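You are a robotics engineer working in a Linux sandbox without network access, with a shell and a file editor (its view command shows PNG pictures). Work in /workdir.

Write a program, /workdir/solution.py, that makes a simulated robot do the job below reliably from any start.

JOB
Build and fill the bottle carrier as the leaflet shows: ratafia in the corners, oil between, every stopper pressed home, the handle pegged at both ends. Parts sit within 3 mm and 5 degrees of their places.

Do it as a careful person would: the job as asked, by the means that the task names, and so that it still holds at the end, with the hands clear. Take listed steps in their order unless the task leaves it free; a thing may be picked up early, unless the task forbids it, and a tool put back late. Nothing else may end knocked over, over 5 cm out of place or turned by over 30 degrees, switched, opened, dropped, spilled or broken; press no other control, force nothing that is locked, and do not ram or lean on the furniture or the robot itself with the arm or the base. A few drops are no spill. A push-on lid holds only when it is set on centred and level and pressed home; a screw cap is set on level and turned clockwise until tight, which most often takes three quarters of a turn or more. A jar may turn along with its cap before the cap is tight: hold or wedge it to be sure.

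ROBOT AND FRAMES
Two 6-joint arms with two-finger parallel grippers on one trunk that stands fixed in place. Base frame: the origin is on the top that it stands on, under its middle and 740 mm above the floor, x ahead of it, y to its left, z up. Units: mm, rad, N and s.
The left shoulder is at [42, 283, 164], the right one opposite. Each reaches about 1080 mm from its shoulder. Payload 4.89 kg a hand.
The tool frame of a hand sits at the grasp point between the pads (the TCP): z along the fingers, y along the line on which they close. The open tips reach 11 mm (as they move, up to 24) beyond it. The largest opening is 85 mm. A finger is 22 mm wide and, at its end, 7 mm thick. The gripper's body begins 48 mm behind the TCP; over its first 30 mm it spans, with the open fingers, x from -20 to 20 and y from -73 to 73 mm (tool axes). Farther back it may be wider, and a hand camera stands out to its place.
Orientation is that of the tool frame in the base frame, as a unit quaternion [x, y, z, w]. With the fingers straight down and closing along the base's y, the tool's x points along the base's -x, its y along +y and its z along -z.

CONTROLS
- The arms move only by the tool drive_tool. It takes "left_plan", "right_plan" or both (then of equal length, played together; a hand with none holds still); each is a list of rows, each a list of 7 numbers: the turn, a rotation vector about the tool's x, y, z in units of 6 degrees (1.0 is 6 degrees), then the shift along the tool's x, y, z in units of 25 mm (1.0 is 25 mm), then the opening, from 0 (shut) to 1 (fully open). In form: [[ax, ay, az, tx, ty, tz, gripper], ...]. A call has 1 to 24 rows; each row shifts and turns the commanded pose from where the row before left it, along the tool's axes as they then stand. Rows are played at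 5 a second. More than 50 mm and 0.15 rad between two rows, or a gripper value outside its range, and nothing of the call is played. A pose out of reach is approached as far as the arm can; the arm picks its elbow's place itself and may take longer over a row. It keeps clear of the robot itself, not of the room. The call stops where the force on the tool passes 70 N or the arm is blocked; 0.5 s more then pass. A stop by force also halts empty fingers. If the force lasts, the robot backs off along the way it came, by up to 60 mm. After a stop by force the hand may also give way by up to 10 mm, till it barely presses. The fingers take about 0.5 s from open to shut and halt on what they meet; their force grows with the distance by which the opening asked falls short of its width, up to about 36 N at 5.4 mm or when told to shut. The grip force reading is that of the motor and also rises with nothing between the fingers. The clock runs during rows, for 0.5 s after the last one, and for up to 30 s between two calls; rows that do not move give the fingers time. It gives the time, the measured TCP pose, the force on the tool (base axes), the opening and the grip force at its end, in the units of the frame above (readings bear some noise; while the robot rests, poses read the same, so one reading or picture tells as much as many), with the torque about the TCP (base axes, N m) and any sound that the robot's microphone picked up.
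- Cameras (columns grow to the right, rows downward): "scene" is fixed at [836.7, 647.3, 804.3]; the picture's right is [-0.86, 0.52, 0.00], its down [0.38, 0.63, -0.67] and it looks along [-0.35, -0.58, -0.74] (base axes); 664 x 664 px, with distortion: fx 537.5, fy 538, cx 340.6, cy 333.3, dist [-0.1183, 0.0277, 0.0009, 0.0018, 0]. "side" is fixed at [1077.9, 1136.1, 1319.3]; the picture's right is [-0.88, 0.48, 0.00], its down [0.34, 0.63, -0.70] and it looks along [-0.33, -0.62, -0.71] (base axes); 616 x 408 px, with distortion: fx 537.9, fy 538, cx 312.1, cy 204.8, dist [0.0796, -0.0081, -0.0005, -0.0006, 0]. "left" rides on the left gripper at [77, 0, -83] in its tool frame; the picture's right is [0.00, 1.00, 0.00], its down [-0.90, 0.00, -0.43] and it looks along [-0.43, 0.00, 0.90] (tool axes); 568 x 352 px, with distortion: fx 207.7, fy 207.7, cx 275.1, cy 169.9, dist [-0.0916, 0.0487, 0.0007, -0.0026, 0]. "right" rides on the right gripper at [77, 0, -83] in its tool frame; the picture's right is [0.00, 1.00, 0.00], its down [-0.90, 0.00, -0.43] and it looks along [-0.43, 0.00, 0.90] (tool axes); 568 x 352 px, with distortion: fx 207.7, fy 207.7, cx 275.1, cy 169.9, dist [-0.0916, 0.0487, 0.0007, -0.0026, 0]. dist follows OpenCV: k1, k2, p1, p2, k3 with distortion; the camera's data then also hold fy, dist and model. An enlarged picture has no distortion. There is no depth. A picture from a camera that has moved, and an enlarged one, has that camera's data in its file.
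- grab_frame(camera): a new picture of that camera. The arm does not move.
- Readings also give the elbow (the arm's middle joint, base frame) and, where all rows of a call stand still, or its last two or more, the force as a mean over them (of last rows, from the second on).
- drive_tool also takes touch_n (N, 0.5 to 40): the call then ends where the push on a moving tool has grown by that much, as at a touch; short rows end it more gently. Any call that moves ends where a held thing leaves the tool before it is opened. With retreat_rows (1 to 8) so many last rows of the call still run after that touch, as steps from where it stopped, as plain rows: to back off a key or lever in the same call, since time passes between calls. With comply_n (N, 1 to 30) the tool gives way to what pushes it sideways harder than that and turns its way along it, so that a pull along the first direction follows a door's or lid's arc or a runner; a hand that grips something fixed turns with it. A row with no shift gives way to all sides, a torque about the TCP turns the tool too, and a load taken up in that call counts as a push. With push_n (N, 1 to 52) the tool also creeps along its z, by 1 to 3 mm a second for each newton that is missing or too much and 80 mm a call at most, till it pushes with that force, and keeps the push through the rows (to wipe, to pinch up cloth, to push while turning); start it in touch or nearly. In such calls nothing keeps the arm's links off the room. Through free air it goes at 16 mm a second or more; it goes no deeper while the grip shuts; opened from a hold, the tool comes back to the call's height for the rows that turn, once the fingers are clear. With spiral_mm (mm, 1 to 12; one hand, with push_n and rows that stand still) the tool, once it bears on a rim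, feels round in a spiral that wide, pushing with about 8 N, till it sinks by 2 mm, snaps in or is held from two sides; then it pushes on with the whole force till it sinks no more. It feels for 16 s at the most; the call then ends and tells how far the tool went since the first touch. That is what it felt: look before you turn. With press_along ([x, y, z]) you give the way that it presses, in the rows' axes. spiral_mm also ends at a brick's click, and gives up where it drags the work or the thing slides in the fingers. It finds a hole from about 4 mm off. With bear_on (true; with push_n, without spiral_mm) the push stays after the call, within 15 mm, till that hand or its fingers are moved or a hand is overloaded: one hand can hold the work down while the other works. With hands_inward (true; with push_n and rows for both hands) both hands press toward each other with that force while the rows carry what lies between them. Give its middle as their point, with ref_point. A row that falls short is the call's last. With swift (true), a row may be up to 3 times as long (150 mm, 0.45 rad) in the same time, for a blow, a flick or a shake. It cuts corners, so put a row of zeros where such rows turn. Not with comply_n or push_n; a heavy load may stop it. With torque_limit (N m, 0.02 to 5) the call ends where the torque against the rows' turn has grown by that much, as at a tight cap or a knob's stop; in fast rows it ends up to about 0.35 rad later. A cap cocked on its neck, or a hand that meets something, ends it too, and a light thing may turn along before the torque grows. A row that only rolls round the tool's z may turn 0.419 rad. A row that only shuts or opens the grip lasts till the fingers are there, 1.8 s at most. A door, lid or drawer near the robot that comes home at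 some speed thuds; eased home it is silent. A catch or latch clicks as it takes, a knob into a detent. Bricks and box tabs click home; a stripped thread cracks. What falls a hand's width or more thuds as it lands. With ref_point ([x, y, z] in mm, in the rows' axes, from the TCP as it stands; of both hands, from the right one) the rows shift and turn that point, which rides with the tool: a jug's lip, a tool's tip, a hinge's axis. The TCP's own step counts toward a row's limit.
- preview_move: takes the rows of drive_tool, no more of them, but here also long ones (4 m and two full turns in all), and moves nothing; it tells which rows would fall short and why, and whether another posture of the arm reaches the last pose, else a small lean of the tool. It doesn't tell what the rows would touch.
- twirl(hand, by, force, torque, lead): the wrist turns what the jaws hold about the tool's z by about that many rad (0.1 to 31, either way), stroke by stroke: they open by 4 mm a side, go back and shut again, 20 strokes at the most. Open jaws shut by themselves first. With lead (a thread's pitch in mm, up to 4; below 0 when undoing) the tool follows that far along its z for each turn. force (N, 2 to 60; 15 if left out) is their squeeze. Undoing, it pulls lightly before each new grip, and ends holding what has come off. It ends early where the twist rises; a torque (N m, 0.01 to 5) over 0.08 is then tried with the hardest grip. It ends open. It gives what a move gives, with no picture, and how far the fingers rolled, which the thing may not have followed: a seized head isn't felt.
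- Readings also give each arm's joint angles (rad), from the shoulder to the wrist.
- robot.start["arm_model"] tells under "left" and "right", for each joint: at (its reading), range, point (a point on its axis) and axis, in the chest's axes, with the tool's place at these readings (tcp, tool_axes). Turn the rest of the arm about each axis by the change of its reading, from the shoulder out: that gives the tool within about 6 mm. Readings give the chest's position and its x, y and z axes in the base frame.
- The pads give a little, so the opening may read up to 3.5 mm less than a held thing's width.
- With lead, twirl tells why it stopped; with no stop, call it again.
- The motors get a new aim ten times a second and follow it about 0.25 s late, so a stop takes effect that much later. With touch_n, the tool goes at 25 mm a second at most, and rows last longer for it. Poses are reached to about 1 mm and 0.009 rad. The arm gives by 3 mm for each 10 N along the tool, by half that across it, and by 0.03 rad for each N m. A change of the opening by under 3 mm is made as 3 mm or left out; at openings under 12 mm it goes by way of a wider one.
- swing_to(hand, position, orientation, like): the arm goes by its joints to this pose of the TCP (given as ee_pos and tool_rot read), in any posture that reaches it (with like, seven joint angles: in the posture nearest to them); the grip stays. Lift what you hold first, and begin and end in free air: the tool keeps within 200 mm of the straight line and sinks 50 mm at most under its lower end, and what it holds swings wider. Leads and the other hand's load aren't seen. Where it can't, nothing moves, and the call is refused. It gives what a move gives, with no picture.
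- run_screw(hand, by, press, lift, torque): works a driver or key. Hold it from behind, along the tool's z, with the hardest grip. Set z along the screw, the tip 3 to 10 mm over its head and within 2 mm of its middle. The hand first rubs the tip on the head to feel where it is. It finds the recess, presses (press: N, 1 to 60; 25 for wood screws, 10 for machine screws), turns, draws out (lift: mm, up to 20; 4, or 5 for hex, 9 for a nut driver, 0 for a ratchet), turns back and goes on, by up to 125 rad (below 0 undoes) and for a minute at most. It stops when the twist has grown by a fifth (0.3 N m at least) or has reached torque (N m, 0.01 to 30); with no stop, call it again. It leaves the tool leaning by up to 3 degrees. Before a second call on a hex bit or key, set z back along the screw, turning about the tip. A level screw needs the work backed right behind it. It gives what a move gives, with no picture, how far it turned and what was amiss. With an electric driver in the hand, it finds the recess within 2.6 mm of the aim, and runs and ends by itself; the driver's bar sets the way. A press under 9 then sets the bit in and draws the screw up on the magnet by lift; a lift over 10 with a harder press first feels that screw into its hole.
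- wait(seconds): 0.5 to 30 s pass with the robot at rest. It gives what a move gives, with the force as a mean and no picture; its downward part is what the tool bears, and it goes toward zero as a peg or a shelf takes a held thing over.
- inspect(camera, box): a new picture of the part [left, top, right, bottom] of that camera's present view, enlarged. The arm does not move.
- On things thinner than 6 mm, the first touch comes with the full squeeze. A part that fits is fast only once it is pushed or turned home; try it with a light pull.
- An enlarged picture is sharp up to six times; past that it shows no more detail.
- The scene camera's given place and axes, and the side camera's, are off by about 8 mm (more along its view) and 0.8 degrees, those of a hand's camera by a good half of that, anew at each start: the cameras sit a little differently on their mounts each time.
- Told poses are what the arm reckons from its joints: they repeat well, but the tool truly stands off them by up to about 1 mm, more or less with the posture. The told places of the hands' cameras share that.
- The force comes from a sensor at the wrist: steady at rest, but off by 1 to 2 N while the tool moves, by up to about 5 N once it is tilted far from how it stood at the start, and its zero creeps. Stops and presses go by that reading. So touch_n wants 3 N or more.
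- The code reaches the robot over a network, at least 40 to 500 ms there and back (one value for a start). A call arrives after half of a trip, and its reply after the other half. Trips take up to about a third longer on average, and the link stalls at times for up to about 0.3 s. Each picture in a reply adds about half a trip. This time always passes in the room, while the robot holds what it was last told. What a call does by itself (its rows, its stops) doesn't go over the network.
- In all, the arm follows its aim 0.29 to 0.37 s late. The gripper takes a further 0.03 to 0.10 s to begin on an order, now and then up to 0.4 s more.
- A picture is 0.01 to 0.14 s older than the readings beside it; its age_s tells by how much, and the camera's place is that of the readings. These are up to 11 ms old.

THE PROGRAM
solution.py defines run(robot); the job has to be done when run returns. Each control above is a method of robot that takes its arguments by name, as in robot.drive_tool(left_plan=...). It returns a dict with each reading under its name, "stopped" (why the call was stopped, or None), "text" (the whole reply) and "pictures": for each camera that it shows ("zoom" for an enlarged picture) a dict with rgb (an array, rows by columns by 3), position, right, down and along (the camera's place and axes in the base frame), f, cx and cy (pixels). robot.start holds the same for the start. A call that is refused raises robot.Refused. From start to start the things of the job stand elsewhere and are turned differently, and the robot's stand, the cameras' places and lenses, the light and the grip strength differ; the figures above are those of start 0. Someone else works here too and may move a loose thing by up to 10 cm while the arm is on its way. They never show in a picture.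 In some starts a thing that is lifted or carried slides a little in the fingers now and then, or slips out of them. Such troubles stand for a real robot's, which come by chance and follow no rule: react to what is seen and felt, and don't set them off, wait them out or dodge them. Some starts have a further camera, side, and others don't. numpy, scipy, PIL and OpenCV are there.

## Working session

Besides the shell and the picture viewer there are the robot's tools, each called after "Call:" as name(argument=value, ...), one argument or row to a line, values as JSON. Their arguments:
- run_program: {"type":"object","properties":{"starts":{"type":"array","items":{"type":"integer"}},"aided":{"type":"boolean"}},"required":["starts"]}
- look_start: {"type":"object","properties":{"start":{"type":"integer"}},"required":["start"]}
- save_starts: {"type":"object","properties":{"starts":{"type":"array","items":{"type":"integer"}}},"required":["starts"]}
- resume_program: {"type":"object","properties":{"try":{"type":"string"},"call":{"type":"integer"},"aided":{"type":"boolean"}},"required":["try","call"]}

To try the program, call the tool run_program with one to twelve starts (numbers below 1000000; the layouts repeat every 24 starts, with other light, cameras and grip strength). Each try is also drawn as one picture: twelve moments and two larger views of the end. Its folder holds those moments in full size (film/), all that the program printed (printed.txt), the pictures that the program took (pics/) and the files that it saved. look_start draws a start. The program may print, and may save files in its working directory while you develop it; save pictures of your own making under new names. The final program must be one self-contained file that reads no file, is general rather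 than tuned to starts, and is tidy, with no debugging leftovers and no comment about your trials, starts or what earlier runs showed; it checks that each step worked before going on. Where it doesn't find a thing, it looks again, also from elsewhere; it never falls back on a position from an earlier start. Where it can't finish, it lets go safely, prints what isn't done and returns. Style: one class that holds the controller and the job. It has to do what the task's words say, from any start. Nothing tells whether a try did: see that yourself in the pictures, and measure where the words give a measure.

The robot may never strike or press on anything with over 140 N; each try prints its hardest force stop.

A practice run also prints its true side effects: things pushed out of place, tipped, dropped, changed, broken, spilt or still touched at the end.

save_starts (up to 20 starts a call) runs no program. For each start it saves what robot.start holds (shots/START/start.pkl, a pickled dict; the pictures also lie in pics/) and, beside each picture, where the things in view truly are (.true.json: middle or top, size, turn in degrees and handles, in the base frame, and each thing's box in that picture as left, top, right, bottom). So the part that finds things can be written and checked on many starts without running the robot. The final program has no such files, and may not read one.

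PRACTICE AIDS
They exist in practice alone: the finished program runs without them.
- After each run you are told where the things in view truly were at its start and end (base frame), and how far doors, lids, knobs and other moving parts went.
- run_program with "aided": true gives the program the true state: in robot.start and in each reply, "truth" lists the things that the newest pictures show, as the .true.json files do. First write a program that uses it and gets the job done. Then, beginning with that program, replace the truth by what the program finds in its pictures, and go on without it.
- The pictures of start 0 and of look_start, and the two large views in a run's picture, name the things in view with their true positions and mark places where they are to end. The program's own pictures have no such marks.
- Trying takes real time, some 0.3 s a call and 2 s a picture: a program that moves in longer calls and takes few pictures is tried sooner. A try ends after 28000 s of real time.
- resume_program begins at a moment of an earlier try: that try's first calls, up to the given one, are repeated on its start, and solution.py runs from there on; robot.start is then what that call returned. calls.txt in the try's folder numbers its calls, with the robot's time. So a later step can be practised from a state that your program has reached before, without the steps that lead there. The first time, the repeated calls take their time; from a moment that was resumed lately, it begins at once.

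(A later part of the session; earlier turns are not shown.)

```bash
cd /workdir; cut -c1-200 runs/021_start3/log.txt | grep -v '^  *[~^F]' | grep -v settle| head -70
```

```text
 998.9 #445 CHECK
 998.9 #445 PICK left peg (614.6 34.8 9.0|89.8 t0.0) heading 90 cpu 1
1000.7 #446   drive left {} w 32 -> 30.4 (436.5 39.1 259.8|92.4 t0.2) F [-0.5 1.4 -0.6]  
1017.5 #451   fit0 peg [0] sh 0.91 n 117 d [-0.4 0.3 0.0] [0.0 0.0 0.6] (614.3 34.4 9.0|90.4 t0.0)
1024.6 #454   drive left {'touch_n': 6} w None -> 30.4 (614.3 20.5 27.2|-89.4 t24.0) F [0.9 0.9 -0.4]  
1026.3 #455   drive left {} w 0 -> 18.0 (614.3 20.5 27.3|-89.4 t24.0) F [0.9 1.2 -0.7]  
1028.7 #456 CHECK
1039.0 #459   fit1 carrier [1] sh 0.95 n 263 d [-0.0 -0.1 0.0] [0.0 0.0 -0.0] (436.9 37.9 0.0|92.3 t0.0)
1042.7 #461   fit2 peg [2] sh 0.95 n 41 d [-0.0 0.1 -0.1] [-0.0 -0.4 0.4] (431.3 182.5 36.5|-87.4 t0.4)
1042.7 #461   fit3 other [2] sh 0.79 n 30 d [0.6 -0.1 0.0] [0.0 0.0 0.0] (432.6 146.0 36.0|-87.7 t0.0)
1047.6 #463   drive left {'touch_n': 4} w None -> 18.0 (431.3 176.4 54.3|92.0 t23.5) F [-1.7 2.2 -0.1]  
1050.2 #464   drive left {'touch_n': 6} w None -> 18.0 (432.3 160.3 54.6|92.0 t23.5) F [-1.5 2.9 -0.1] stopped in row 8 (left hand): TOUC 
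1050.2 #464   slide_in True short 0.57
1052.0 #465   drive left {} w 30 -> 29.9 (432.3 160.5 54.6|92.0 t23.5) F [-1.6 3.1 -0.2]  
1054.1 #466 CHECK
1054.1 #466 PICK left peg (560.0 101.3 9.0|95.5 t0.0) heading 96 cpu 2
1055.8 #467   drive left {} w 32 -> 32.8 (430.6 185.6 64.4|92.0 t23.5) F [-1.4 2.2 0.0]  
1065.9 #470   fit4 peg [3] sh 0.92 n 119 d [-0.5 0.4 0.0] [0.0 0.0 0.4] (559.6 100.8 9.0|96.0 t0.0)
1071.1 #472   drive left {'touch_n': 6} w None -> 32.8 (561.8 87.5 28.7|-84.0 t24.0) F [0.9 1.4 -0.7]  
1074.9 #474   drive left {} w 0 -> 18.0 (561.1 86.8 28.4|-84.0 t23.9) F [0.8 1.2 -0.1]  
1077.3 #475 CHECK
1079.7 #476 PRINT Trouble: no clear way for the left hand
1079.7 #476 CHECK
1094.1 #479   drive right {} w 85.0 -> 85.2 (439.0 -280.3 429.6|60.0 t0.3) F [-0.7 -0.7 -1.5]  
1099.4 #481   drive right {} w 85.0 -> 85.2 (439.0 -280.1 429.3|179.9 t0.2) F [-0.5 -0.3 -0.5]  
1104.7 #483   drive right {} w 85.0 -> 85.2 (438.9 -280.0 429.6|-60.3 t0.2) F [-1.1 -0.5 -0.4]  
1108.7 #485   drive right {} w 85.0 -> 85.2 (439.7 -130.4 429.8|-1.1 t0.1) F [-1.1 -0.5 -0.9]  
1114.0 #487   drive right {} w 85.0 -> 85.2 (439.8 -130.6 429.4|-119.7 t0.0) F [-1.5 -1.0 -1.1]  
1119.5 #489   drive right {} w 85.0 -> 85.2 (440.0 -129.9 429.6|119.9 t0.2) F [-0.3 -1.1 -1.1]  
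1123.4 #491 STOCK True leafle(297.6 -59.5 0.0|6.9 t0.0) carrie(436.9 37.3 0.0|92.3 t0.0)
1123.4 #491 CHECK
1127.9 #492 PRINT Trouble: no clear way for the left hand
1127.9 #492 CHECK
1134.7 #494   drive right {} w 85.0 -> 85.2 (440.2 -280.0 429.8|60.1 t0.4) F [-1.0 -0.7 -0.7]  
1140.1 #496   drive right {} w 85.0 -> 85.2 (440.1 -279.8 430.3|180.0 t0.2) F [-1.0 0.0 -0.8]  
1145.4 #498   drive right {} w 85.0 -> 85.2 (440.2 -279.7 429.9|-60.0 t0.1) F [-1.1 -0.5 0.1]  
1149.3 #500   drive right {} w 85.0 -> 85.2 (440.0 -130.4 429.9|-1.3 t0.2) F [-0.9 -0.6 -0.5]  
1154.8 #502   drive right {} w 85.0 -> 85.2 (440.4 -130.3 429.6|-120.3 t0.3) F [-1.0 -1.2 -0.3]  
1160.1 #504   drive right {} w 85.0 -> 85.2 (440.3 -130.0 429.6|119.9 t0.1) F [-0.7 -0.3 -0.9]  
1164.0 #506 STOCK True leafle(297.4 -59.6 0.0|6.9 t0.0) carrie(436.9 37.3 0.0|92.3 t0.0)
1164.0 #506 CHECK
1168.6 #507 PRINT Trouble: no clear way for the left hand
1168.6 #507 CHECK
1175.4 #509   drive right {} w 85.0 -> 85.2 (439.9 -279.6 429.6|60.1 t0.1) F [-0.8 -0.6 -0.1]  
1180.8 #511   drive right {} w 85.0 -> 85.2 (440.2 -280.0 429.9|179.8 t0.2) F [-1.0 -0.4 -0.2]  
1186.1 #513   drive right {} w 85.0 -> 85.2 (440.4 -279.8 429.5|-60.1 t0.1) F [-0.5 -1.0 -0.7]  
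1190.0 #515   drive right {} w 85.0 -> 85.2 (439.7 -129.9 429.9|-1.3 t0.1) F [-0.9 -1.1 -0.6]  
1195.3 #517   drive right {} w 85.0 -> 85.2 (439.7 -130.1 429.5|-119.7 t0.1) F [-1.0 -0.7 -0.6]  
1200.7 #519   drive right {} w 85.0 -> 85.2 (439.7 -130.3 429.8|119.9 t0.2) F [-0.9 -0.4 -0.3]  
1204.6 #521 STOCK True leafle(297.5 -59.6 0.0|6.9 t0.0) carrie(436.9 37.3 0.0|92.3 t0.0)
1204.6 #521 CHECK
1210.2 #522 PRINT Trouble: no clear way for the left hand
1210.2 #522 CHECK
```

```bash
cd /workdir && ls && ls dev && wc -l dev/*.py && cat dev/mk.sh && cat dev/res.py && cat dev/x_dev.py
```

```text
__pycache__
dev
pics
runs
shots
solution.py
start0
lay.py
lib.py
meas.py
mk.sh
mont.py
p1_geom.py
p2_parts.py
p3_vision.py
p4_search.py
p5_core.py
p6_job.py
probe_lib.py
res.py
show.py
x_collect.py
x_dev.py
   25 dev/lay.py
   51 dev/lib.py
   43 dev/meas.py
    9 dev/mont.py
  206 dev/p1_geom.py
  254 dev/p2_parts.py
  160 dev/p3_vision.py
  173 dev/p4_search.py
  319 dev/p5_core.py
  487 dev/p6_job.py
   47 dev/probe_lib.py
   11 dev/res.py
    6 dev/show.py
   27 dev/x_collect.py
   74 dev/x_dev.py
 1892 total
cd /workdir; cat dev/p[1-7]_*.py $@ > solution.py; python3 -m py_compile solution.py && wc -l solution.py
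# usage: res.py RUN CALL [extra files]: builds solution.py that resumes from that checkpoint
import sys,glob,pickle,zlib,base64,os,numpy as np
D=pickle.load(open(glob.glob(f'/workdir/runs/{sys.argv[1]}*/dev.pkl')[0],'rb')); n=int(sys.argv[2])
if n in D.get('checks',{}): z=D['checks'][n]
else:
    print('final state used; checks:',list(D.get('checks',{})))
    st={k:v for k,v in D['job'].items() if k!='read'}
    for h in st['lens']: st['lens'][h]['rgb']=np.zeros(st['lens'][h]['rgb'].shape,'u1')
    z=zlib.compress(pickle.dumps(st))
open('/tmp/x_res.py','w').write(f'_RESUME = ({n}, {base64.b64encode(z)!r})\n')
os.system('sh /workdir/dev/mk.sh dev/x_dev.py /tmp/x_res.py '+' '.join(sys.argv[3:]))


# ================================================================ development logging
import zlib as _zl, base64 as _b64, pickle as _pk, time as _tm, traceback as _tb, os as _os
_J = Bag(job=None, n=0, fits=[], views={}, checks={})
def _P(p): return '(%.1f %.1f %.1f|%.1f t%.1f)' % (*p[:3, 3], yaw_of(p) / DEG, tilt_of(p) / DEG)
def _F(v, n=1): return '[' + ' '.join('%.*f' % (n, x) for x in v) + ']'
_LOG = open('log.txt', 'w')
def _say(*a): print('%6.1f #%d' % (_J.job.read['t'], _J.n), *a, file=_LOG, flush=True)
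_print = print
def print(*a, **k):
    if not k: _say('PRINT', *a)
    _print(*a, **k)
class _Robot:
    def __init__(s, r): s.r = r; s.start = r.start; s.Refused = r.Refused
    def __getattr__(s, k):
        def f(**kw):
            _J.n += 1
            return getattr(s.r, k)(**kw)
        return f
_fit = fit
def fit(part, guess, views, span, pivot=(0, 0, 0), blockers=(), budget=2500):
    r = _fit(part, guess, views, span, pivot, blockers, budget)
    if budget != 600 and part is not PADS and _J.job.carrier is not None:
        name = ([k for k in SHAPES if SHAPES[k] is part] + ['other'])[0]
        d = step_of(shift(*-np.array(pivot, float)) @ inv(guess) @ r.pose @ shift(*pivot))
        _say('  fit%d %s %s sh %.2f n %d d' % (len(_J.fits), name, [v.id for v in views], r.share, r.count), _F(d[:3]), _F(d[3:] / DEG), _P(r.pose))
        _J.fits.append(dict(kind=name, guess=guess, pose=r.pose, span=span, pivot=pivot, blockers=list(blockers), views=[(v.id, v.pose) for v in views]))
    return r
def _wrap(name, before=None, after=None):
    old = getattr(CarrierJob, name)
    def new(s, *a, **k):
        if before: before(s, *a, **k)
        r = old(s, *a, **k)
        if after: after(s, r, *a, **k)
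        return r
    setattr(CarrierJob, name, new)
def _snap(s, v, *a):
    v.id = len(_J.views)
    _J.views[v.id] = dict(jpg=cv2.imencode('.jpg', v.rgb, [1, 97])[1], f=v.f, centre=v.centre, hand=v.hand, tool=v.tool, blockers=list(v.blockers), mount=s.mount[v.hand], call=_J.n)
_wrap('snap', after=_snap)
_wrap('drive', after=lambda s, r, h, p, width=None, **o: (r or o or width is not None) and _say('  drive', h, o, 'w', width, '->', s.width(h), _P(s.tool(h)), 'F', _F(s.force(h)), (r or '').replace('the force on the tool changed by as much as was asked; the commanded pose now lies on the row', 'TOUCH')[:(34 if r and 'as much as' in r else 200)], ''))
_wrap('drive', after=lambda s, r, *a, **k: [_say('  EXTRA', k, s.read[k]) for k in s.read if k not in _KNOWN and not any(w in k for w in ('mean force', 'joints allow', 'stopped in row'))])
_KNOWN = {'t', 'text', 'stopped', 'pictures', 'chest position', 'chest axes', 'truth'} | {h + '_' + k for h in HANDS for k in ('ee_pos', 'tool_rot', 'force', 'torque', 'width', 'grasp_force', 'joint angles', 'elbow')}
def _state(j): return _pk.dumps({k: ({h: {a: (np.zeros(b.shape, 'u1') if a == 'rgb' else b) for a, b in v[h].items()} for h in HANDS} if k == 'lens' else v) for k, v in vars(j).items() if k not in ('robot', 'skins', 'read', 'lift_hands', 'survey')})
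def _check(s, *a): _J.checks[_J.n] = _zl.compress(_state(s)); _say('CHECK')
_wrap('fill', before=_check)
_wrap('make_room', before=_check)
_wrap('press_pegs', before=_check)
_wrap('lift_hands', before=_check)
_wrap('pick', after=_check)
_wrap('drive', after=lambda s, r, h, *a, **k: getattr(_J, 'g', None) is not None and _J.e.append(_F(step_of(inv(s.tool(h)) @ _J.g)[:3], 1)))
_wrap('settle', before=lambda s, h, g, *a: vars(_J).update(n0=_J.n, g=g, e=[]), after=lambda s, r, h, g, *a: _say('  settle', ''.join(_J.e[:-1]), _F(step_of(inv(s.tool(h)) @ g)[:3], 2), _F(step_of(inv(s.tool(h)) @ g)[3:] / DEG, 2)))
_wrap('pick', before=lambda s, h, t, g: _say('PICK', h, t.kind, _P(t.pose), 'heading %.0f' % (heading_of(t.pose @ g) / DEG), 'cpu %.0f' % _tm.process_time()))
_wrap('watch', after=lambda s, r, h, *a: _say('  watch', r, _P(s.tool(s.other(h)))))
_wrap('slide_in', after=lambda s, r, h, t, b, *a: _say('  slide_in', r, 'short %.2f' % s.short_of(h, t, b)))
_wrap('take_stock', after=lambda s, r, *a: _say('STOCK', r, ' '.join(t.kind[:6] + _P(t.pose) for t in s.things if t.where == 'table' or t.kind in ('carrier', 'leaflet'))))
def run(robot):
    if '_RESUME' in globals():
        j = _J.job = CarrierJob.__new__(CarrierJob)
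        vars(j).update(_pk.loads(_zl.decompress(_b64.b64decode(_RESUME[1]))), robot=_Robot(robot), skins={}, read=robot.start)
        _J.n = _RESUME[0]
        for old, new in zip(j.seats, seats()): old.pose = new.pose
        if '_patch' in globals(): _patch(j)
        _skip = {'lift_hands', 'survey'}
        for name in list(_skip):
            setattr(j, name, lambda name=name: delattr(j, name))
    else:
        j = _J.job = CarrierJob(_Robot(robot))
    try:
        j.work()
    except Exception:
        _say(_tb.format_exc()); _print(_tb.format_exc()[-500:])
    _pk.dump(dict(checks=_J.checks, fits=_J.fits, views=_J.views, things=j.things, mount=j.mount, table=j.table, job={k: v for k, v in vars(j).items() if k not in ('robot', 'skins', 'lift_hands', 'survey')}), open('dev.pkl', 'wb'))
```

```bash
cd /workdir && cat dev/p1_*.py
```

```text
"""Builds and fills the bottle carrier: dividers, bottles, stoppers, handle, pegs.

Lengths are in mm, angles in rad, forces in N. A pose is a 4 x 4 matrix.
"""
from types import SimpleNamespace as Bag

import cv2
import numpy as np
from scipy import ndimage, optimize
from scipy.spatial.transform import Rotation

X, Y, Z = np.eye(3)
DEG = np.pi / 180
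HANDS = ("left", "right")


# ---------------------------------------------------------------- poses

def shift(x=0.0, y=0.0, z=0.0):
    pose = np.eye(4)
    pose[:3, 3] = x, y, z
    return pose


def turn(rotvec):
    pose = np.eye(4)
    pose[:3, :3] = cv2.Rodrigues(np.asarray(rotvec, float))[0]
    return pose


def nudge(step):
    """The pose of a step [shift, rotation vector]."""
    return shift(*step[:3]) @ turn(step[3:])


def step_of(pose):
    return np.r_[pose[:3, 3], Rotation.from_matrix(pose[:3, :3]).as_rotvec()]


def inv(pose):
    back = np.eye(4)
    back[:3, :3] = pose[:3, :3].T
    back[:3, 3] = -pose[:3, :3].T @ pose[:3, 3]
    return back


def apply(pose, points):
    return np.asarray(points, float) @ pose[:3, :3].T + pose[:3, 3]


def flat(x, y, yaw=0.0, z=0.0):
    return shift(x, y, z) @ turn(Z * yaw)


def yaw_of(pose):
    return np.arctan2(pose[1, 0], pose[0, 0])


def tilt_of(pose):
    return np.arccos(np.clip(abs(pose[2, 2]), 0, 1))


def wrap(angle, period=2 * np.pi):
    return (angle + period / 2) % period - period / 2


def unit(v):
    return v / np.maximum(np.linalg.norm(v, axis=-1, keepdims=True), 1e-9)


def apart(a, b):
    """The distance of two poses, seen from above."""
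    return np.linalg.norm(a[:2, 3] - b[:2, 3])


def hand_pose(point, heading=0.0, lean=0.0):
    """Fingers down at point, the camera facing the heading; lean swings the fingers that way."""
    return flat(point[0], point[1], heading, point[2]) @ turn(Y * (np.pi - lean))


def heading_of(tool):
    return np.arctan2(-tool[0, 1], tool[1, 1])


CAMERA = shift(77, 0, -83) @ turn(Y * -25.5 * DEG) @ turn(Z * np.pi / 2)


def camera_pose(picture):
    axes = np.array([picture[k] for k in ("right", "down", "along")], float).T
    u, _, vt = np.linalg.svd(axes)
    pose = shift(*picture["position"])
    pose[:3, :3] = u @ vt
    return pose


# ---------------------------------------------------------------- solids

def block(x0, x1, y0, y1, z0, z1):
    """A box: the pose of its middle, its half sizes, and that it is not round."""
    lo, hi = np.array([x0, y0, z0], float), np.array([x1, y1, z1], float)
    return shift(*(lo + hi) / 2), abs(hi - lo) / 2, False


def drum(radius, z0, z1):
    return block(-radius, radius, -radius, radius, z0, z1)[:2] + (True,)


def placed(pose, blocks):
    return [(pose @ frame, half, is_round) for frame, half, is_round in blocks]


def pack(blocks):
    frames, halves, is_round = (np.array(column) for column in zip(*blocks))
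    return frames[:, :3, :3], frames[:, :3, 3], halves, is_round


def distance_to(blocks, points):
    """Each point's signed distance to the nearest block."""
    axes, middles, halves, is_round = pack(blocks)
    local = abs((points[None] - middles[:, None]) @ axes)
    local[is_round, :, :2] = np.linalg.norm(local[is_round, :, :2], axis=2, keepdims=True) * [1, 0]
    out = local - halves[:, None]
    return (np.linalg.norm(np.maximum(out, 0), axis=2) + np.minimum(out.max(axis=2), 0)).min(axis=0)


def hidden(eye, points, blocks):
    """Which of the points lie behind a block."""
    if not blocks or not len(points):
        return np.zeros(len(points), bool)
    axes, middles, halves, is_round = pack(blocks)
    origin = (eye - middles)[:, None] @ axes
    way = unit(points - eye)[None] @ axes
    way[abs(way) < 1e-9] = 1e-9
    a, b = (-halves[:, None] - origin) / way, (halves[:, None] - origin) / way
    enter, leave = np.minimum(a, b), np.maximum(a, b)
    o, w = origin[is_round, :, :2], way[is_round, :, :2]
    nearest = -(o * w).sum(2) / (w * w).sum(2)
    room = halves[is_round, :1] ** 2 - ((o + w * nearest[..., None]) ** 2).sum(2)
    chord = np.sqrt(np.maximum(room, 0) / (w * w).sum(2))
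    enter[is_round, :, :2], leave[is_round, :, :2] = (nearest - chord)[..., None], (nearest + chord)[..., None]
    enter, leave = enter.max(axis=2), leave.min(axis=2)
    return ((leave > enter + 0.5) & (leave > 5) & (enter < np.linalg.norm(points - eye, axis=1) - 2)).any(axis=0)


def skin(blocks, pitch):
    """Points all over the blocks' surfaces."""
    points = []
    for frame, half, is_round in blocks:
        ticks = [np.linspace(-1, 1, int(2 * h / pitch) + 2) for h in half]
        grid = np.stack(np.meshgrid(*ticks), -1).reshape(-1, 3)
        grid = grid[abs(grid).max(axis=1) > 0.999]
        if is_round:
            grid[:, :2] = unit(grid[:, :2]) * abs(grid[:, :2]).max(axis=1, keepdims=True)
        points.append(apply(frame, grid * half))
    return np.vstack(points)


# ---------------------------------------------------------------- edges
# An edge sample is a row: point, direction, the normals of its two faces, and
# whether it shows also where both faces are seen.

def ridge(a, b, normal1, normal2, pitch, sharp=True):
    a, b = np.asarray(a, float), np.asarray(b, float)
    count = max(1, round(np.linalg.norm(b - a) / pitch))
    points = a + (b - a) * ((np.arange(count) + 0.5) / count)[:, None]
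    return np.c_[points, np.tile(np.r_[unit(b - a), normal1, normal2, sharp], (count, 1))]


def edges_of(blocks, pitch):
    """The outer edges of blocks that are joined to one body."""
    rows = []
    for frame, half, _ in blocks:
        for along, first, second in ((X, Z, Y), (Y, Z, X), (Z, X, Y)):
            for n1, n2 in ((first * i, second * j) for i in (1, -1) for j in (1, -1)):
                middle = frame[:3, 3] + (n1 + n2) * half
                n1, n2 = (n2, n1) if n1[2] < 0 else (n1, n2)
                rows.append(ridge(middle - along * half, middle + along * half, n1, n2, pitch, n1[2] > 0))
    rows = np.vstack(rows)
    aside = (rows[:, 6:9] - rows[:, 9:12]) * 0.3
    return rows[(distance_to(blocks, rows[:, :3] + aside) > 0) & (distance_to(blocks, rows[:, :3] - aside) > 0)]


def lathe(profile, pitch, sharp=(), facets=48):
    """The edges of a profile [(radius, z), ...], listed from below, that is turned about z."""
    profile = np.array(profile, float)
    slopes = unit(np.diff(profile, axis=0))
    normals = np.c_[slopes[:, 1], np.zeros(len(slopes)), -slopes[:, 0]]
    points = np.c_[profile[:, 0], np.zeros(len(profile)), profile[:, 1]]
    half = turn(Z * np.pi / facets)[:3, :3]
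    rows = [ridge(points[i], points[i + 1], half @ n, half.T @ n, pitch, False)
            for i, n in enumerate(normals) if abs(n[2]) < 0.6]
    rows += [np.r_[points[i], Y, normals[i], normals[i - 1], i in sharp][None] for i in range(1, len(normals))]
    return np.vstack([moved(turn(Z * 2 * np.pi * k / facets), np.vstack(rows)) for k in range(facets)])


def ring(radius, facets=48):
    """The edge of a hole in a face that looks along z."""
    row = np.r_[X * radius, Y, Z, -X, True][None]
    return np.vstack([moved(turn(Z * 2 * np.pi * k / facets), row) for k in range(facets)])


def moved(pose, edges):
    turned = (edges[:, :12].reshape(-1, 4, 3) @ pose[:3, :3].T).reshape(-1, 12)
    return np.c_[turned[:, :3] + pose[:3, 3], turned[:, 3:], edges[:, 12]]
```

```bash
cd /workdir && cat dev/p2_*.py dev/p3_*.py
```

```text
# ---------------------------------------------------------------- the parts
# Each part's origin is under its middle; a peg's is in the middle of its head.

SIDES = (1, -1)
RIM, FLOOR, CELL = 58.0, 6.0, 53.0
SOCKET_FACE, SOCKET_FLOOR, HOLE_HEIGHT = 99.7, 12.0, 36.0
BOTTLE_HEIGHT, CORK_HEIGHT, SHANK = 125.0, 29.0, 14.0
HANDLE_HEIGHT, BAR_HEIGHT, BAR_RADIUS = 175.0, 163.0, 9.0
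PIN_TIP = 30.0
ALONG_X = turn(Y * np.pi / 2)

BRIGHT = (1.0, 0.0, 0.0)
REDDER = (0.7, -1.0, 0.0)


def shape(blocks, edges, tone=None):
    """Tone is the mix of red, green and blue in which the part stands out from what is behind it."""
    return Bag(blocks=blocks, edges=edges, tone=tone, skin=skin(blocks, 12))


def boxy(blocks, pitch, tone=None):
    return shape(blocks, edges_of(blocks, pitch), tone)


def carrier_shape():
    blocks = [block(-85, 85, -58.5, 58.5, 0, FLOOR)]
    for s in SIDES:
        blocks += [block(-85, 85, s * 50.5, s * 58.5, 0, RIM), block(s * 77, s * 85, -50.5, 50.5, 0, RIM),
                   block(s * 93.6, s * SOCKET_FACE, -18.4, 18.4, 0, RIM)]
        blocks += [block(s * 85, s * 93.6, t * 11.4, t * 18.4, 0, RIM) for t in SIDES]
    edges = edges_of(blocks, 2.5)
    return shape(blocks, edges[edges[:, 2] > 10], BRIGHT)


def divider_shape(half_length, slots, slots_up):
    cuts = [-half_length] + [x + s * 2.9 for x in slots for s in (-1, 1)] + [half_length]
    whole, cut = ((0, 25), (25, 50)) if slots_up else ((25, 50), (0, 25))
    blocks = [block(-half_length, half_length, -2.5, 2.5, *whole)]
    return boxy(blocks + [block(a, b, -2.5, 2.5, *cut) for a, b in zip(cuts[::2], cuts[1::2])], 1.5)


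def bottle_shape():
    profile = [(0, 0), (19.5, 0), (21.6, 2.5), (21.6, 70), (20.5, 78), (16.5, 87), (12.2, 94), (11, 99),
               (11, 117), (12.5, 118.5), (12.5, 124.3), (11.8, 125), (0, 125)]
    edges = np.vstack([lathe(profile, 3), moved(shift(z=123.8), ring(8.2))])
    return shape([drum(21.6, 0, 78), drum(18, 78, 90), drum(12.5, 90, BOTTLE_HEIGHT)], edges)


def cork_shape():
    head = [(0, SHANK), (13.4, SHANK), (13.4, 27.4), (11.9, CORK_HEIGHT), (0, CORK_HEIGHT)]
    return shape([drum(8.3, 0, SHANK), drum(13.4, SHANK, 27.4)], lathe(head, 2, sharp=(2, 3)))


def handle_shape():
    legs = [block(s * 85.3, s * 93.3, -11, 11, 0, HANDLE_HEIGHT) for s in SIDES]
    bar = shift(z=BAR_HEIGHT) @ ALONG_X
    edges = np.vstack([edges_of(legs, 2.5), moved(bar, lathe([(BAR_RADIUS, -83), (BAR_RADIUS, 83)], 4))])
    return shape(legs + placed(bar, [drum(BAR_RADIUS, -85.3, 85.3)]), edges)


def peg_shape():
    """The head is a cube with bevelled edges; the pin points along x."""
    rows = [moved(ALONG_X, lathe([(3.5, 9.5), (3.5, PIN_TIP - 3), (2, PIN_TIP), (0, PIN_TIP)], 1, facets=32))]
    faces = [s * axis for axis in (X, Y, Z) for s in SIDES]
    for face, next_face in ((a, b) for a in faces for b in faces if a @ b == 0):
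        middle, along = face * 9 + next_face * 7.5, np.cross(face, next_face) * 7.5
        rows.append(ridge(middle - along, middle + along, face, unit(face + next_face), 1, False))
    return shape([block(-9, 9, -9, 9, -9, 9)] + placed(ALONG_X, [drum(3.5, 9, PIN_TIP)]), np.vstack(rows))


def leaflet_shape():
    """The origin is in the middle of the sheet's foot; it faces along x."""
    slope, sheet = turn(Y * -30 * DEG), [block(-6, 0, -210, 210, 0, 302)]
    stand = [block(-215, -5, -210, 210, 0, 8), block(-150, -80, -170, 170, 0, 130)]
    return shape(placed(slope, sheet) + stand, moved(slope, edges_of(sheet, 5)), BRIGHT)


SHAPES = {
    "carrier": carrier_shape(),
    "long divider": divider_shape(76.6, (-CELL / 2, CELL / 2), True),
    "short divider": divider_shape(50.1, (0,), False),
    "bottle": bottle_shape(),
    "cork": cork_shape(),
    "handle": handle_shape(),
    "peg": peg_shape(),
    "leaflet": leaflet_shape(),
    "rack": boxy([block(-46, 46, -23, 23, 0, 12), block(-41, 41, -10, 10, 12, 24)], 3),
    "tray": boxy([block(-24, 24, -24, 24, 0, 18)], 3),
    "stand": boxy([block(-105, 105, -32, 32, 0, 12)] + [block(s * 79, s * 100, -17, 17, 12, 30) for s in SIDES], 3),
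}


MOUTH = Bag(blocks=[], tone=None, edges=np.vstack([moved(shift(z=BOTTLE_HEIGHT - 0.9), ring(8.4)),
                                                   moved(shift(z=BOTTLE_HEIGHT), ring(12.1))]))

# A peg's hole, about the place of the peg.
HOLE = Bag(blocks=[], tone=None, edges=moved(shift(x=9) @ inv(ALONG_X), ring(3.85)))


def seats():
    """The places in the carrier, in the leaflet's order."""
    cells = [(x, y) for x in (0, CELL, -CELL) for y in (CELL / 2, -CELL / 2)]
    places = [("long divider", flat(0, 0, 0, FLOOR))]
    places += [("short divider", flat(s * CELL / 2, 0, np.pi / 2, FLOOR)) for s in SIDES]
    places += [("bottle", flat(x, y, 0, FLOOR)) for x, y in cells]
    places += [("cork", flat(x, y, 0, FLOOR + BOTTLE_HEIGHT - SHANK)) for x, y in cells]
    places += [("handle", flat(0, 0, 0, SOCKET_FLOOR))]
    places += [("peg", flat(s * (SOCKET_FACE + 9), 0, np.pi * (s > 0), HOLE_HEIGHT)) for s in SIDES]
    return [Bag(kind=kind, pose=pose, oil=kind == "bottle" and pose[0, 3] == 0, part=None, pressed=False)
            for kind, pose in places]


def handling(grasps, thick, opening, hover, turns, loose, held):
    """How a part is taken and put.

    grasps: the tool's poses on it; thick and opening: the jaws' width on it and round it; hover: the
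    height of the last look; turns: in how many turns about z it fits its place; loose and held: how
    far (mm, degrees) it may be from where it is expected, on the table and in the fingers.
    """
    scale = np.array([1, 1, 1, DEG, DEG, DEG])
    return Bag(grasps=grasps, thick=thick, opening=opening, hover=hover, loose=loose * scale, held=held * scale,
               turns=[turn(Z * 2 * np.pi * k / turns) for k in range(turns)])


def board_pinches(places):
    return [pose for lean in (0, 15, -15, 28) for x in places for pose in pinches((x, 0, 33), 5, 2, lean * DEG)]


def pinches(tips, thick, count, lean=0.0):
    """Tool poses all round that put the tips of the shut fingers at that point."""
    return [turn(Z * 2 * np.pi * k / count) @ hand_pose(tips, 0, lean) @ shift(z=-tip_reach(thick)) for k in range(count)]


# ---------------------------------------------------------------- the robot

POST = [drum(54, 0, 50), drum(32, 50, 100), block(-115, 64, -30, 30, 82, 118)] + placed(
    shift(z=110) @ turn(Y * -15 * DEG), [block(-20, 20, -20, 20, 0, 700)])

# The wall behind the leaflet with its ledge, and the side wall: behind the robot, or across the table from it.
WALLS = [block(-400, -190, -900, 900, 0, 1200), block(-200, -104, -900, 900, 250, 312), block(-400, 900, -1100, -860, 0, 1200)]
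FAR_WALLS = placed(flat(618, 0, np.pi), WALLS)


def tip_reach(width):
    """How far the fingertips stand beyond the TCP."""
    return 24.3 - 57.15 + np.sqrt(57.15 ** 2 - (width / 2 - 6.5) ** 2)


def hand_blocks(width):
    h, t = width / 2, tip_reach(width)
    blocks = [block(-20, 20, -min(78, 63 + width / 5), min(78, 63 + width / 5), -97, min(-48, t - 72)),
              drum(38, -142, -97), block(-57, -30, -25, 25, -126, -80)]
    for s in SIDES:
        blocks += [block(-11, 11, s * h, s * (h + 7), t - 38, t),
                   block(-12.5, 12.5, s * (h + 7), s * (h + 12.5), t - 40, t - 7),
                   block(-15, 15, s * h, s * (h + 34), t - 56, t - 39),
                   block(-19.5, 19.5, s * h * 0.6, s * min(78, h + 44), t - 72, t - 56)]
    return blocks


CAMERA_BODY = [block(38, 98, -19, 19, -126, -81)]


def pad_shape():
    """The edges of the open pads, as their hand's camera sees them."""
    rows = []
    for s in SIDES:
        inner, outer = s * 42.75, s * 49.45
        rows += [ridge((x, y, -22), (x, y, 6), n1, n2, 0.8)
                 for x, y, n1, n2 in ((-11, inner, -s * Y, -X), (11, inner, -s * Y, X), (11, outer, X, s * Y))]
        rows += [ridge((11, s * 43.8, z), (11, s * 47.6, z), X, Z * np.sign(z), 0.25) for z in (7.95, -26.4)]
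        rows.append(ridge((-7, inner, 11.1), (7, inner, 11.1), -s * Y, Z, 0.4))
    return Bag(blocks=[], edges=np.vstack(rows), tone=None)


PADS = pad_shape()


def arm_spheres(model):
    """Spheres round an arm's links at the model's joint readings: link, middle and radius."""
    p, axis = np.array(model["point"], float), np.array(model["axis"], float)
    aside, tool_z = unit(p[1] - p[0]), np.array(model["tool_axes"][2], float)
    elbow, wrist = p[3] + aside * 131, p[6] - tool_z * 100
    links = [(0, p[0] - Z * 120, p[0] + Z * 20, 70), (0, p[0], p[1] + aside * 20, 64), (1, p[1], elbow, 56),
             (3, elbow + aside * 15, p[3], 62), (3, p[3], p[4], 46), (4, p[4] - aside * 10, p[5], 45),
             (4, p[5] - unit(wrist - p[5]) * 15, wrist, 45), (5, wrist - tool_z * 15, p[6], 44)]
    rows = [np.r_[link, a + (b - a) * t, radius] for link, a, b, radius in links
            for t in np.linspace(0, 1, int(np.linalg.norm(b - a) / 30) + 2)]
    return np.array(rows)


HAND_SPHERES = np.array([[0, 0, -110, 48], [70, 0, -100, 36], [0, 45, -65, 38], [0, -45, -65, 38],
                         [0, 30, -10, 32], [0, -30, -10, 32]], float)


def link_poses(arm, angles):
    """How each link has moved from where the model has it."""
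    poses, pose = [], np.eye(4)
    for point, axis, angle in zip(arm.points, arm.axes, angles - arm.at):
        joint = turn(axis * angle)
        joint[:3, 3] = point - joint[:3, :3] @ point
        pose = pose @ joint
        poses.append(pose)
    return np.array(poses)


def follow(arm, angles, goal, unwind=False):
    """The joint angles near the given ones that put the tool at the goal, or None."""
    for _ in range(30 if unwind else 8):
        poses = link_poses(arm, angles)
        tool = poses[-1] @ arm.tool
        error = np.r_[goal[:3, 3] - tool[:3, 3], 200 * cv2.Rodrigues(goal[:3, :3] @ tool[:3, :3].T)[0].ravel()]
        if np.linalg.norm(error) < 1.0:
            angles = np.r_[angles[:-1], wrap(angles[-1])] if unwind else angles
            inside = (angles >= arm.range[:, 0] + 0.05) & (angles <= arm.range[:, 1] - 0.05)
            return angles if np.all(inside | ~arm.axes.any(axis=1)) else None
        axes = (poses[:, :3, :3] @ arm.axes[..., None])[..., 0]
        points = (poses[:, :3, :3] @ arm.points[..., None])[..., 0] + poses[:, :3, 3]
        slope = np.c_[np.cross(axes, tool[:3, 3] - points), 200 * axes].T
        step = slope.T @ np.linalg.solve(slope @ slope.T + 25 * np.eye(6), error)
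        angles = angles + step / max(1.0, abs(step[:-1]).max() / 0.4)
    return None


def line(start, goal, pace=45.0, swing=0.13, laps=0, ease=False):
    """Poses on the straight way to the goal, one for each row; laps picks the way round."""
    spin = wrap(heading_of(goal) - heading_of(start)) + 2 * np.pi * laps
    rest = step_of(inv(start) @ turn(Z * -spin) @ goal)[3:]
    way = goal[:3, 3] - start[:3, 3]
    count = max(1, int(np.ceil(max(np.linalg.norm(way) / pace, (abs(spin) + np.linalg.norm(rest)) / swing))))
    speeds = np.r_[0.25, 0.6, np.ones(count - 1), 0.5, 0.15] if ease else np.ones(count)
    poses = []
    for t in np.cumsum(speeds) / speeds.sum():
        pose = turn(Z * spin * t) @ start @ turn(rest * t)
        pose[:3, 3] = start[:3, 3] + way * t
        poses.append(pose)
    return poses


HANDLING = {
    "carrier": handling(pinches((0, 54.5, 36), 8, 2) + pinches((0, -54.5, 36), 8, 2), 8, 26, 150, 1,
                        (8, 8, 0, 0, 0, 4), (6, 2, 6, 3, 3, 2)),
    "long divider": handling(board_pinches((0, 49, -49)), 5, 22, 90, 2, (8, 8, 0, 2, 0, 5), (9, 0.7, 9, 1, 8, 1)),
    "short divider": handling(board_pinches((24, -24)), 5, 22, 70, 2, (8, 8, 0, 2, 0, 5), (9, 0.7, 9, 1, 8, 1)),
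    "bottle": handling(pinches((0, 0, 104), 25, 12), 25, 42, 70, 12, (8, 8, 0, 0, 0, 0), (6, 0.7, 8, 1, 6, 0)),
    "cork": handling(pinches((0, 0, 16.5), 27, 16), 27, 38, 70, 12, (8, 8, 0, 0, 0, 0), (5, 0.7, 4, 0, 6, 0)),
    "handle": handling(pinches((0, 0, BAR_HEIGHT - 9), 18, 2), 18, 42, 110, 2, (8, 8, 0, 7, 0, 5), (9, 0.7, 6, 6, 5, 1)),
    "peg": handling(pinches((-4, 0, -3), 18, 1, 24 * DEG), 18, 32, 60, 1, (8, 8, 0, 0, 0, 25), (0, 0.7, 5, 0, 10, 2)),
}
# Grasps that serve to move a peg, though not to put it in, and the shut fingers on its head.
PEG_PINCHES = [pose for lean in (0, 20, -20) for pose in pinches((0, 0, -3), 18, 2, lean * DEG)]
PEG_PRESS = pinches((-19, 0, -2), 0, 1, 24 * DEG)[0]


# ---------------------------------------------------------------- fitting shapes to pictures

def make_view(picture, pose, blockers=()):
    """An undistorted picture with its camera's pose and the blocks that hide parts of it."""
    return Bag(rgb=picture["rgb"], pose=pose, f=picture["f"], centre=np.array([picture["cx"], picture["cy"]]),
               blockers=list(blockers), slopes={})


def project(view, points):
    local = (points - view.pose[:3, 3]) @ view.pose[:3, :3]
    return view.centre + view.f * local[..., :2] / np.maximum(local[..., 2:], 1.0)


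def in_picture(view, pixels, border=3):
    height, width = view.rgb.shape[:2]
    return ((pixels >= border) & (pixels < [width - 1 - border, height - 1 - border])).all(axis=-1)


def sample(image, pixels):
    where = pixels.astype(np.float32).reshape(-1, pixels.shape[-2], 2)
    values = cv2.remap(image, where, None, cv2.INTER_LINEAR, borderMode=cv2.BORDER_REPLICATE)
    return values.reshape(pixels.shape[:-1] + image.shape[2:])


def contrast(view, pixels, normals, blur, tone):
    """How strong an edge with each normal is at its pixels, relative to the brightness there."""
    key = round(blur, 1)
    if key not in view.slopes:
        smooth = cv2.GaussianBlur(view.rgb.astype(np.float32), (0, 0), key)
        level = cv2.GaussianBlur(smooth.mean(axis=2), (0, 0), 2 * key + 2)[..., None] + 20
        view.slopes[key] = [cv2.Scharr(smooth, -1, *d) * (key + 0.7) / (13 * level) for d in ((1, 0), (0, 1))]
    across = sum(sample(image, pixels) * normals[..., k:k + 1] for k, image in enumerate(view.slopes[key]))
    return np.linalg.norm(across, axis=-1) / 1.5 if tone is None else np.maximum(-across @ tone, 0)


def outline(part, pose, view, blockers=()):
    """The edge samples of a part that a view shows: points on the part, and outward normals in the picture."""
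    eye = apply(inv(pose), view.pose[:3, 3])
    edges = part.edges
    rays = unit(eye - edges[:, :3])
    front1, front2 = (edges[:, 6:9] * rays).sum(1) > 0, (edges[:, 9:12] * rays).sum(1) > 0
    crease = front1 & front2
    keep = ((front1 != front2) | (crease & (edges[:, 12] > 0))) & (abs((edges[:, 3:6] * rays).sum(1)) < 0.97)
    keep &= in_picture(view, project(view, apply(pose, edges[:, :3])), 5)
    edges, crease = edges[keep], crease[keep]
    outward = edges[:, 9:12] + edges[:, 6:9] * np.where(crease, -1, 1)[:, None]
    points = apply(pose, edges[:, :3])
    seen = ~hidden(eye, edges[:, :3] + 0.7 * (edges[:, 6:9] + edges[:, 9:12]), part.blocks)
    seen &= ~hidden(view.pose[:3, 3], points, view.blockers + list(blockers))
    pixels = project(view, points)
    along = unit(project(view, points + edges[:, 3:6] @ pose[:3, :3].T * 0.1) - pixels)
    normals = np.c_[-along[:, 1], along[:, 0]]
    side = ((project(view, points + outward @ pose[:3, :3].T * 0.1) - pixels) * normals).sum(1)
    return edges[seen, :3], (normals * np.where(side < 0, -1, 1)[:, None])[seen]


def match(part, pose, view, reach, blockers=()):
    """The picture's edge next to each visible sample, within reach (pixels)."""
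    points, normals = outline(part, pose, view, blockers)
    if not len(points):
        return Bag(points=points, normals=normals, pixels=normals, found=np.zeros(0, bool), offset=np.zeros(0))
    pixels = project(view, apply(pose, points))
    steps = np.arange(-np.ceil(reach) - 1, np.ceil(reach) + 1.1, 0.5)
    spots = pixels[:, None] + normals[:, None] * steps[:, None]
    along = np.c_[-normals[:, 1], normals[:, 0]][:, None] * 1.5
    profile = sum(contrast(view, spots + along * k, normals[:, None], 0.8, part.tone) for k in (-1, 0, 1)) / 3
    inner = profile[:, 1:-1]
    peaks = (inner >= profile[:, :-2]) & (inner > profile[:, 2:])
    best = (np.sqrt(inner) * peaks * np.exp(-(steps[1:-1] / reach) ** 2)).argmax(axis=1)
    before, top, after = (profile[np.arange(len(best)), best + k] for k in range(3))
    offset = steps[best + 1] + 0.25 * np.clip((before - after) / np.minimum(before - 2 * top + after, -1e-9), -1, 1)
    found = (top > 0.06) & (top >= before) & (top >= after)
    return Bag(points=points, normals=normals, pixels=pixels + normals * offset[:, None], found=found, offset=offset)


def misfit(view, pose, matches):
    return ((matches.pixels - project(view, apply(pose, matches.points))) * matches.normals).sum(1)[matches.found]


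def scale_of(view, pose, part):
    """Pixels for each mm at the part."""
    return view.f / np.linalg.norm(apply(pose, part.edges[:, :3].mean(axis=0)) - view.pose[:3, 3])


def sweep(part, pose, views, span, pivot, blockers, budget):
    """The pose on a grid of +-span round the given one whose edges agree best with the views."""
    arms = part.edges[:, :3] - pivot
    travel = span * np.r_[1, 1, 1, [np.linalg.norm(np.cross(axis, arms), axis=1).max() for axis in (X, Y, Z)]]
    pitch = 0.7
    while np.prod(2 * np.round(travel / pitch) + 1) > budget:
        pitch *= 1.1
    ticks = [np.linspace(-s, s, 2 * n + 1) if n else [0] for s, n in zip(span, np.round(travel / pitch).astype(int))]
    steps = np.stack(np.meshgrid(*ticks), -1).reshape(-1, 6)
    turns = Rotation.from_rotvec(steps[:, 3:]).as_matrix()
    score = np.zeros(len(steps))
    for view in views:
        points, normals = outline(part, pose, view, blockers)
        if len(points) > 5:
            every = len(points) // 160 + 1
            tried = (points[::every] - pivot) @ turns.transpose(0, 2, 1) + steps[:, None, :3] + pivot
            blur = np.clip(0.45 * pitch * scale_of(view, pose, part), 0.8, 8)
            strength = contrast(view, project(view, apply(pose, tried)), normals[::every], blur, part.tone)
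            score += np.tanh(strength / 0.2).sum(axis=1) * np.sqrt(every)
    score *= 1 - 0.04 * ((steps / np.maximum(span, 1e-9)) ** 2).max(axis=1)
    return pose @ shift(*pivot) @ nudge(steps[score.argmax()]) @ shift(*-pivot), pitch


def fit(part, guess, views, span, pivot=(0, 0, 0), blockers=(), budget=2500):
    """The part's pose within about +-span (shift, turn about the pivot, in its own axes) of the guess.

    Also gives the share of its edges that the pictures bear out, their count and the pose's covariance.
    """
    span, pivot = np.asarray(span, float), np.asarray(pivot, float)
    pose, pitch = sweep(part, guess, views, span, pivot, blockers, budget)
    free = span > 0
    prior = np.diag(1 / span[free] ** 2)
    about = lambda step: shift(*pivot) @ nudge(step) @ shift(*-pivot)
    for reach in (max(1.5 * pitch, 1.5), max(0.7 * pitch, 0.9), 0.6, 0.4):
        scales = [scale_of(view, pose, part) for view in views]
        sets = [match(part, pose, view, max(1.8, reach * s), blockers) for view, s in zip(views, scales)]
        width = np.concatenate([np.full(m.found.sum(), max(0.6, 0.35 * reach * s)) for m, s in zip(sets, scales)])
        errors = lambda at: np.concatenate([misfit(view, at, m) for view, m in zip(views, sets)])
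        error = errors(pose)
        slope = np.array([(error - errors(pose @ about(d * 1e-3))) * 1e3 for d in np.eye(6)[free]]).T
        step, drift = np.zeros(6), step_of(shift(*-pivot) @ inv(guess) @ pose @ shift(*pivot))[free]
        for _ in range(6):
            weight = 0.25 / (1 + ((error - slope @ step[free]) / width) ** 2) ** 2
            normal = slope.T @ (slope * weight[:, None]) + prior
            step[free] = np.linalg.solve(normal, slope.T @ (weight * error) - prior @ drift)
        pose = pose @ about(step)
    close = abs(errors(pose)) < 2 * width
    covariance = np.zeros((6, 6))
    covariance[np.ix_(free, free)] = np.linalg.inv(normal)
    return Bag(pose=pose, share=close.sum() / max(1, sum(len(m.points) for m in sets)), count=close.sum(),
               covariance=covariance)


def calibrate(mount, pad_views, views, carrier):
    """The camera's pose on its hand that best explains its pictures of the pads and of the carrier."""
    part, scale = SHAPES["carrier"], np.array([1, 1, 1, 0.01, 0.01, 0.01])
    fits = [fit(part, carrier, [view], [12, 12, 0, 0, 0, 4 * DEG]) for view in views]
    sights = [(view, f.pose) for view, f in zip(views, fits) if f.count > 100 and f.share > 0.5]
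    for reach in (5, 3, 3):
        pads = [(view, match(PADS, view.tool, view, reach)) for view in pad_views]
        rims = [(view, match(part, pose, view, 2)) for view, pose in sights]

        def errors(step):
            for view in pad_views + views:
                view.pose = view.tool @ mount @ nudge(step[:6] * scale)
            at = carrier @ flat(step[6], step[7], step[8] / 100)
            return np.concatenate([misfit(view, view.tool, m) / 2 for view, m in pads]
                                  + [misfit(view, at, m) for view, m in rims] + [step / 20])

        step = optimize.least_squares(errors, np.zeros(9), loss="cauchy", f_scale=0.5).x
        errors(step)
        mount, carrier = mount @ nudge(step[:6] * scale), carrier @ flat(step[6], step[7], step[8] / 100)
        sights = [(view, carrier) for view, _ in sights]
    return mount if len(sights) > 1 else None
```

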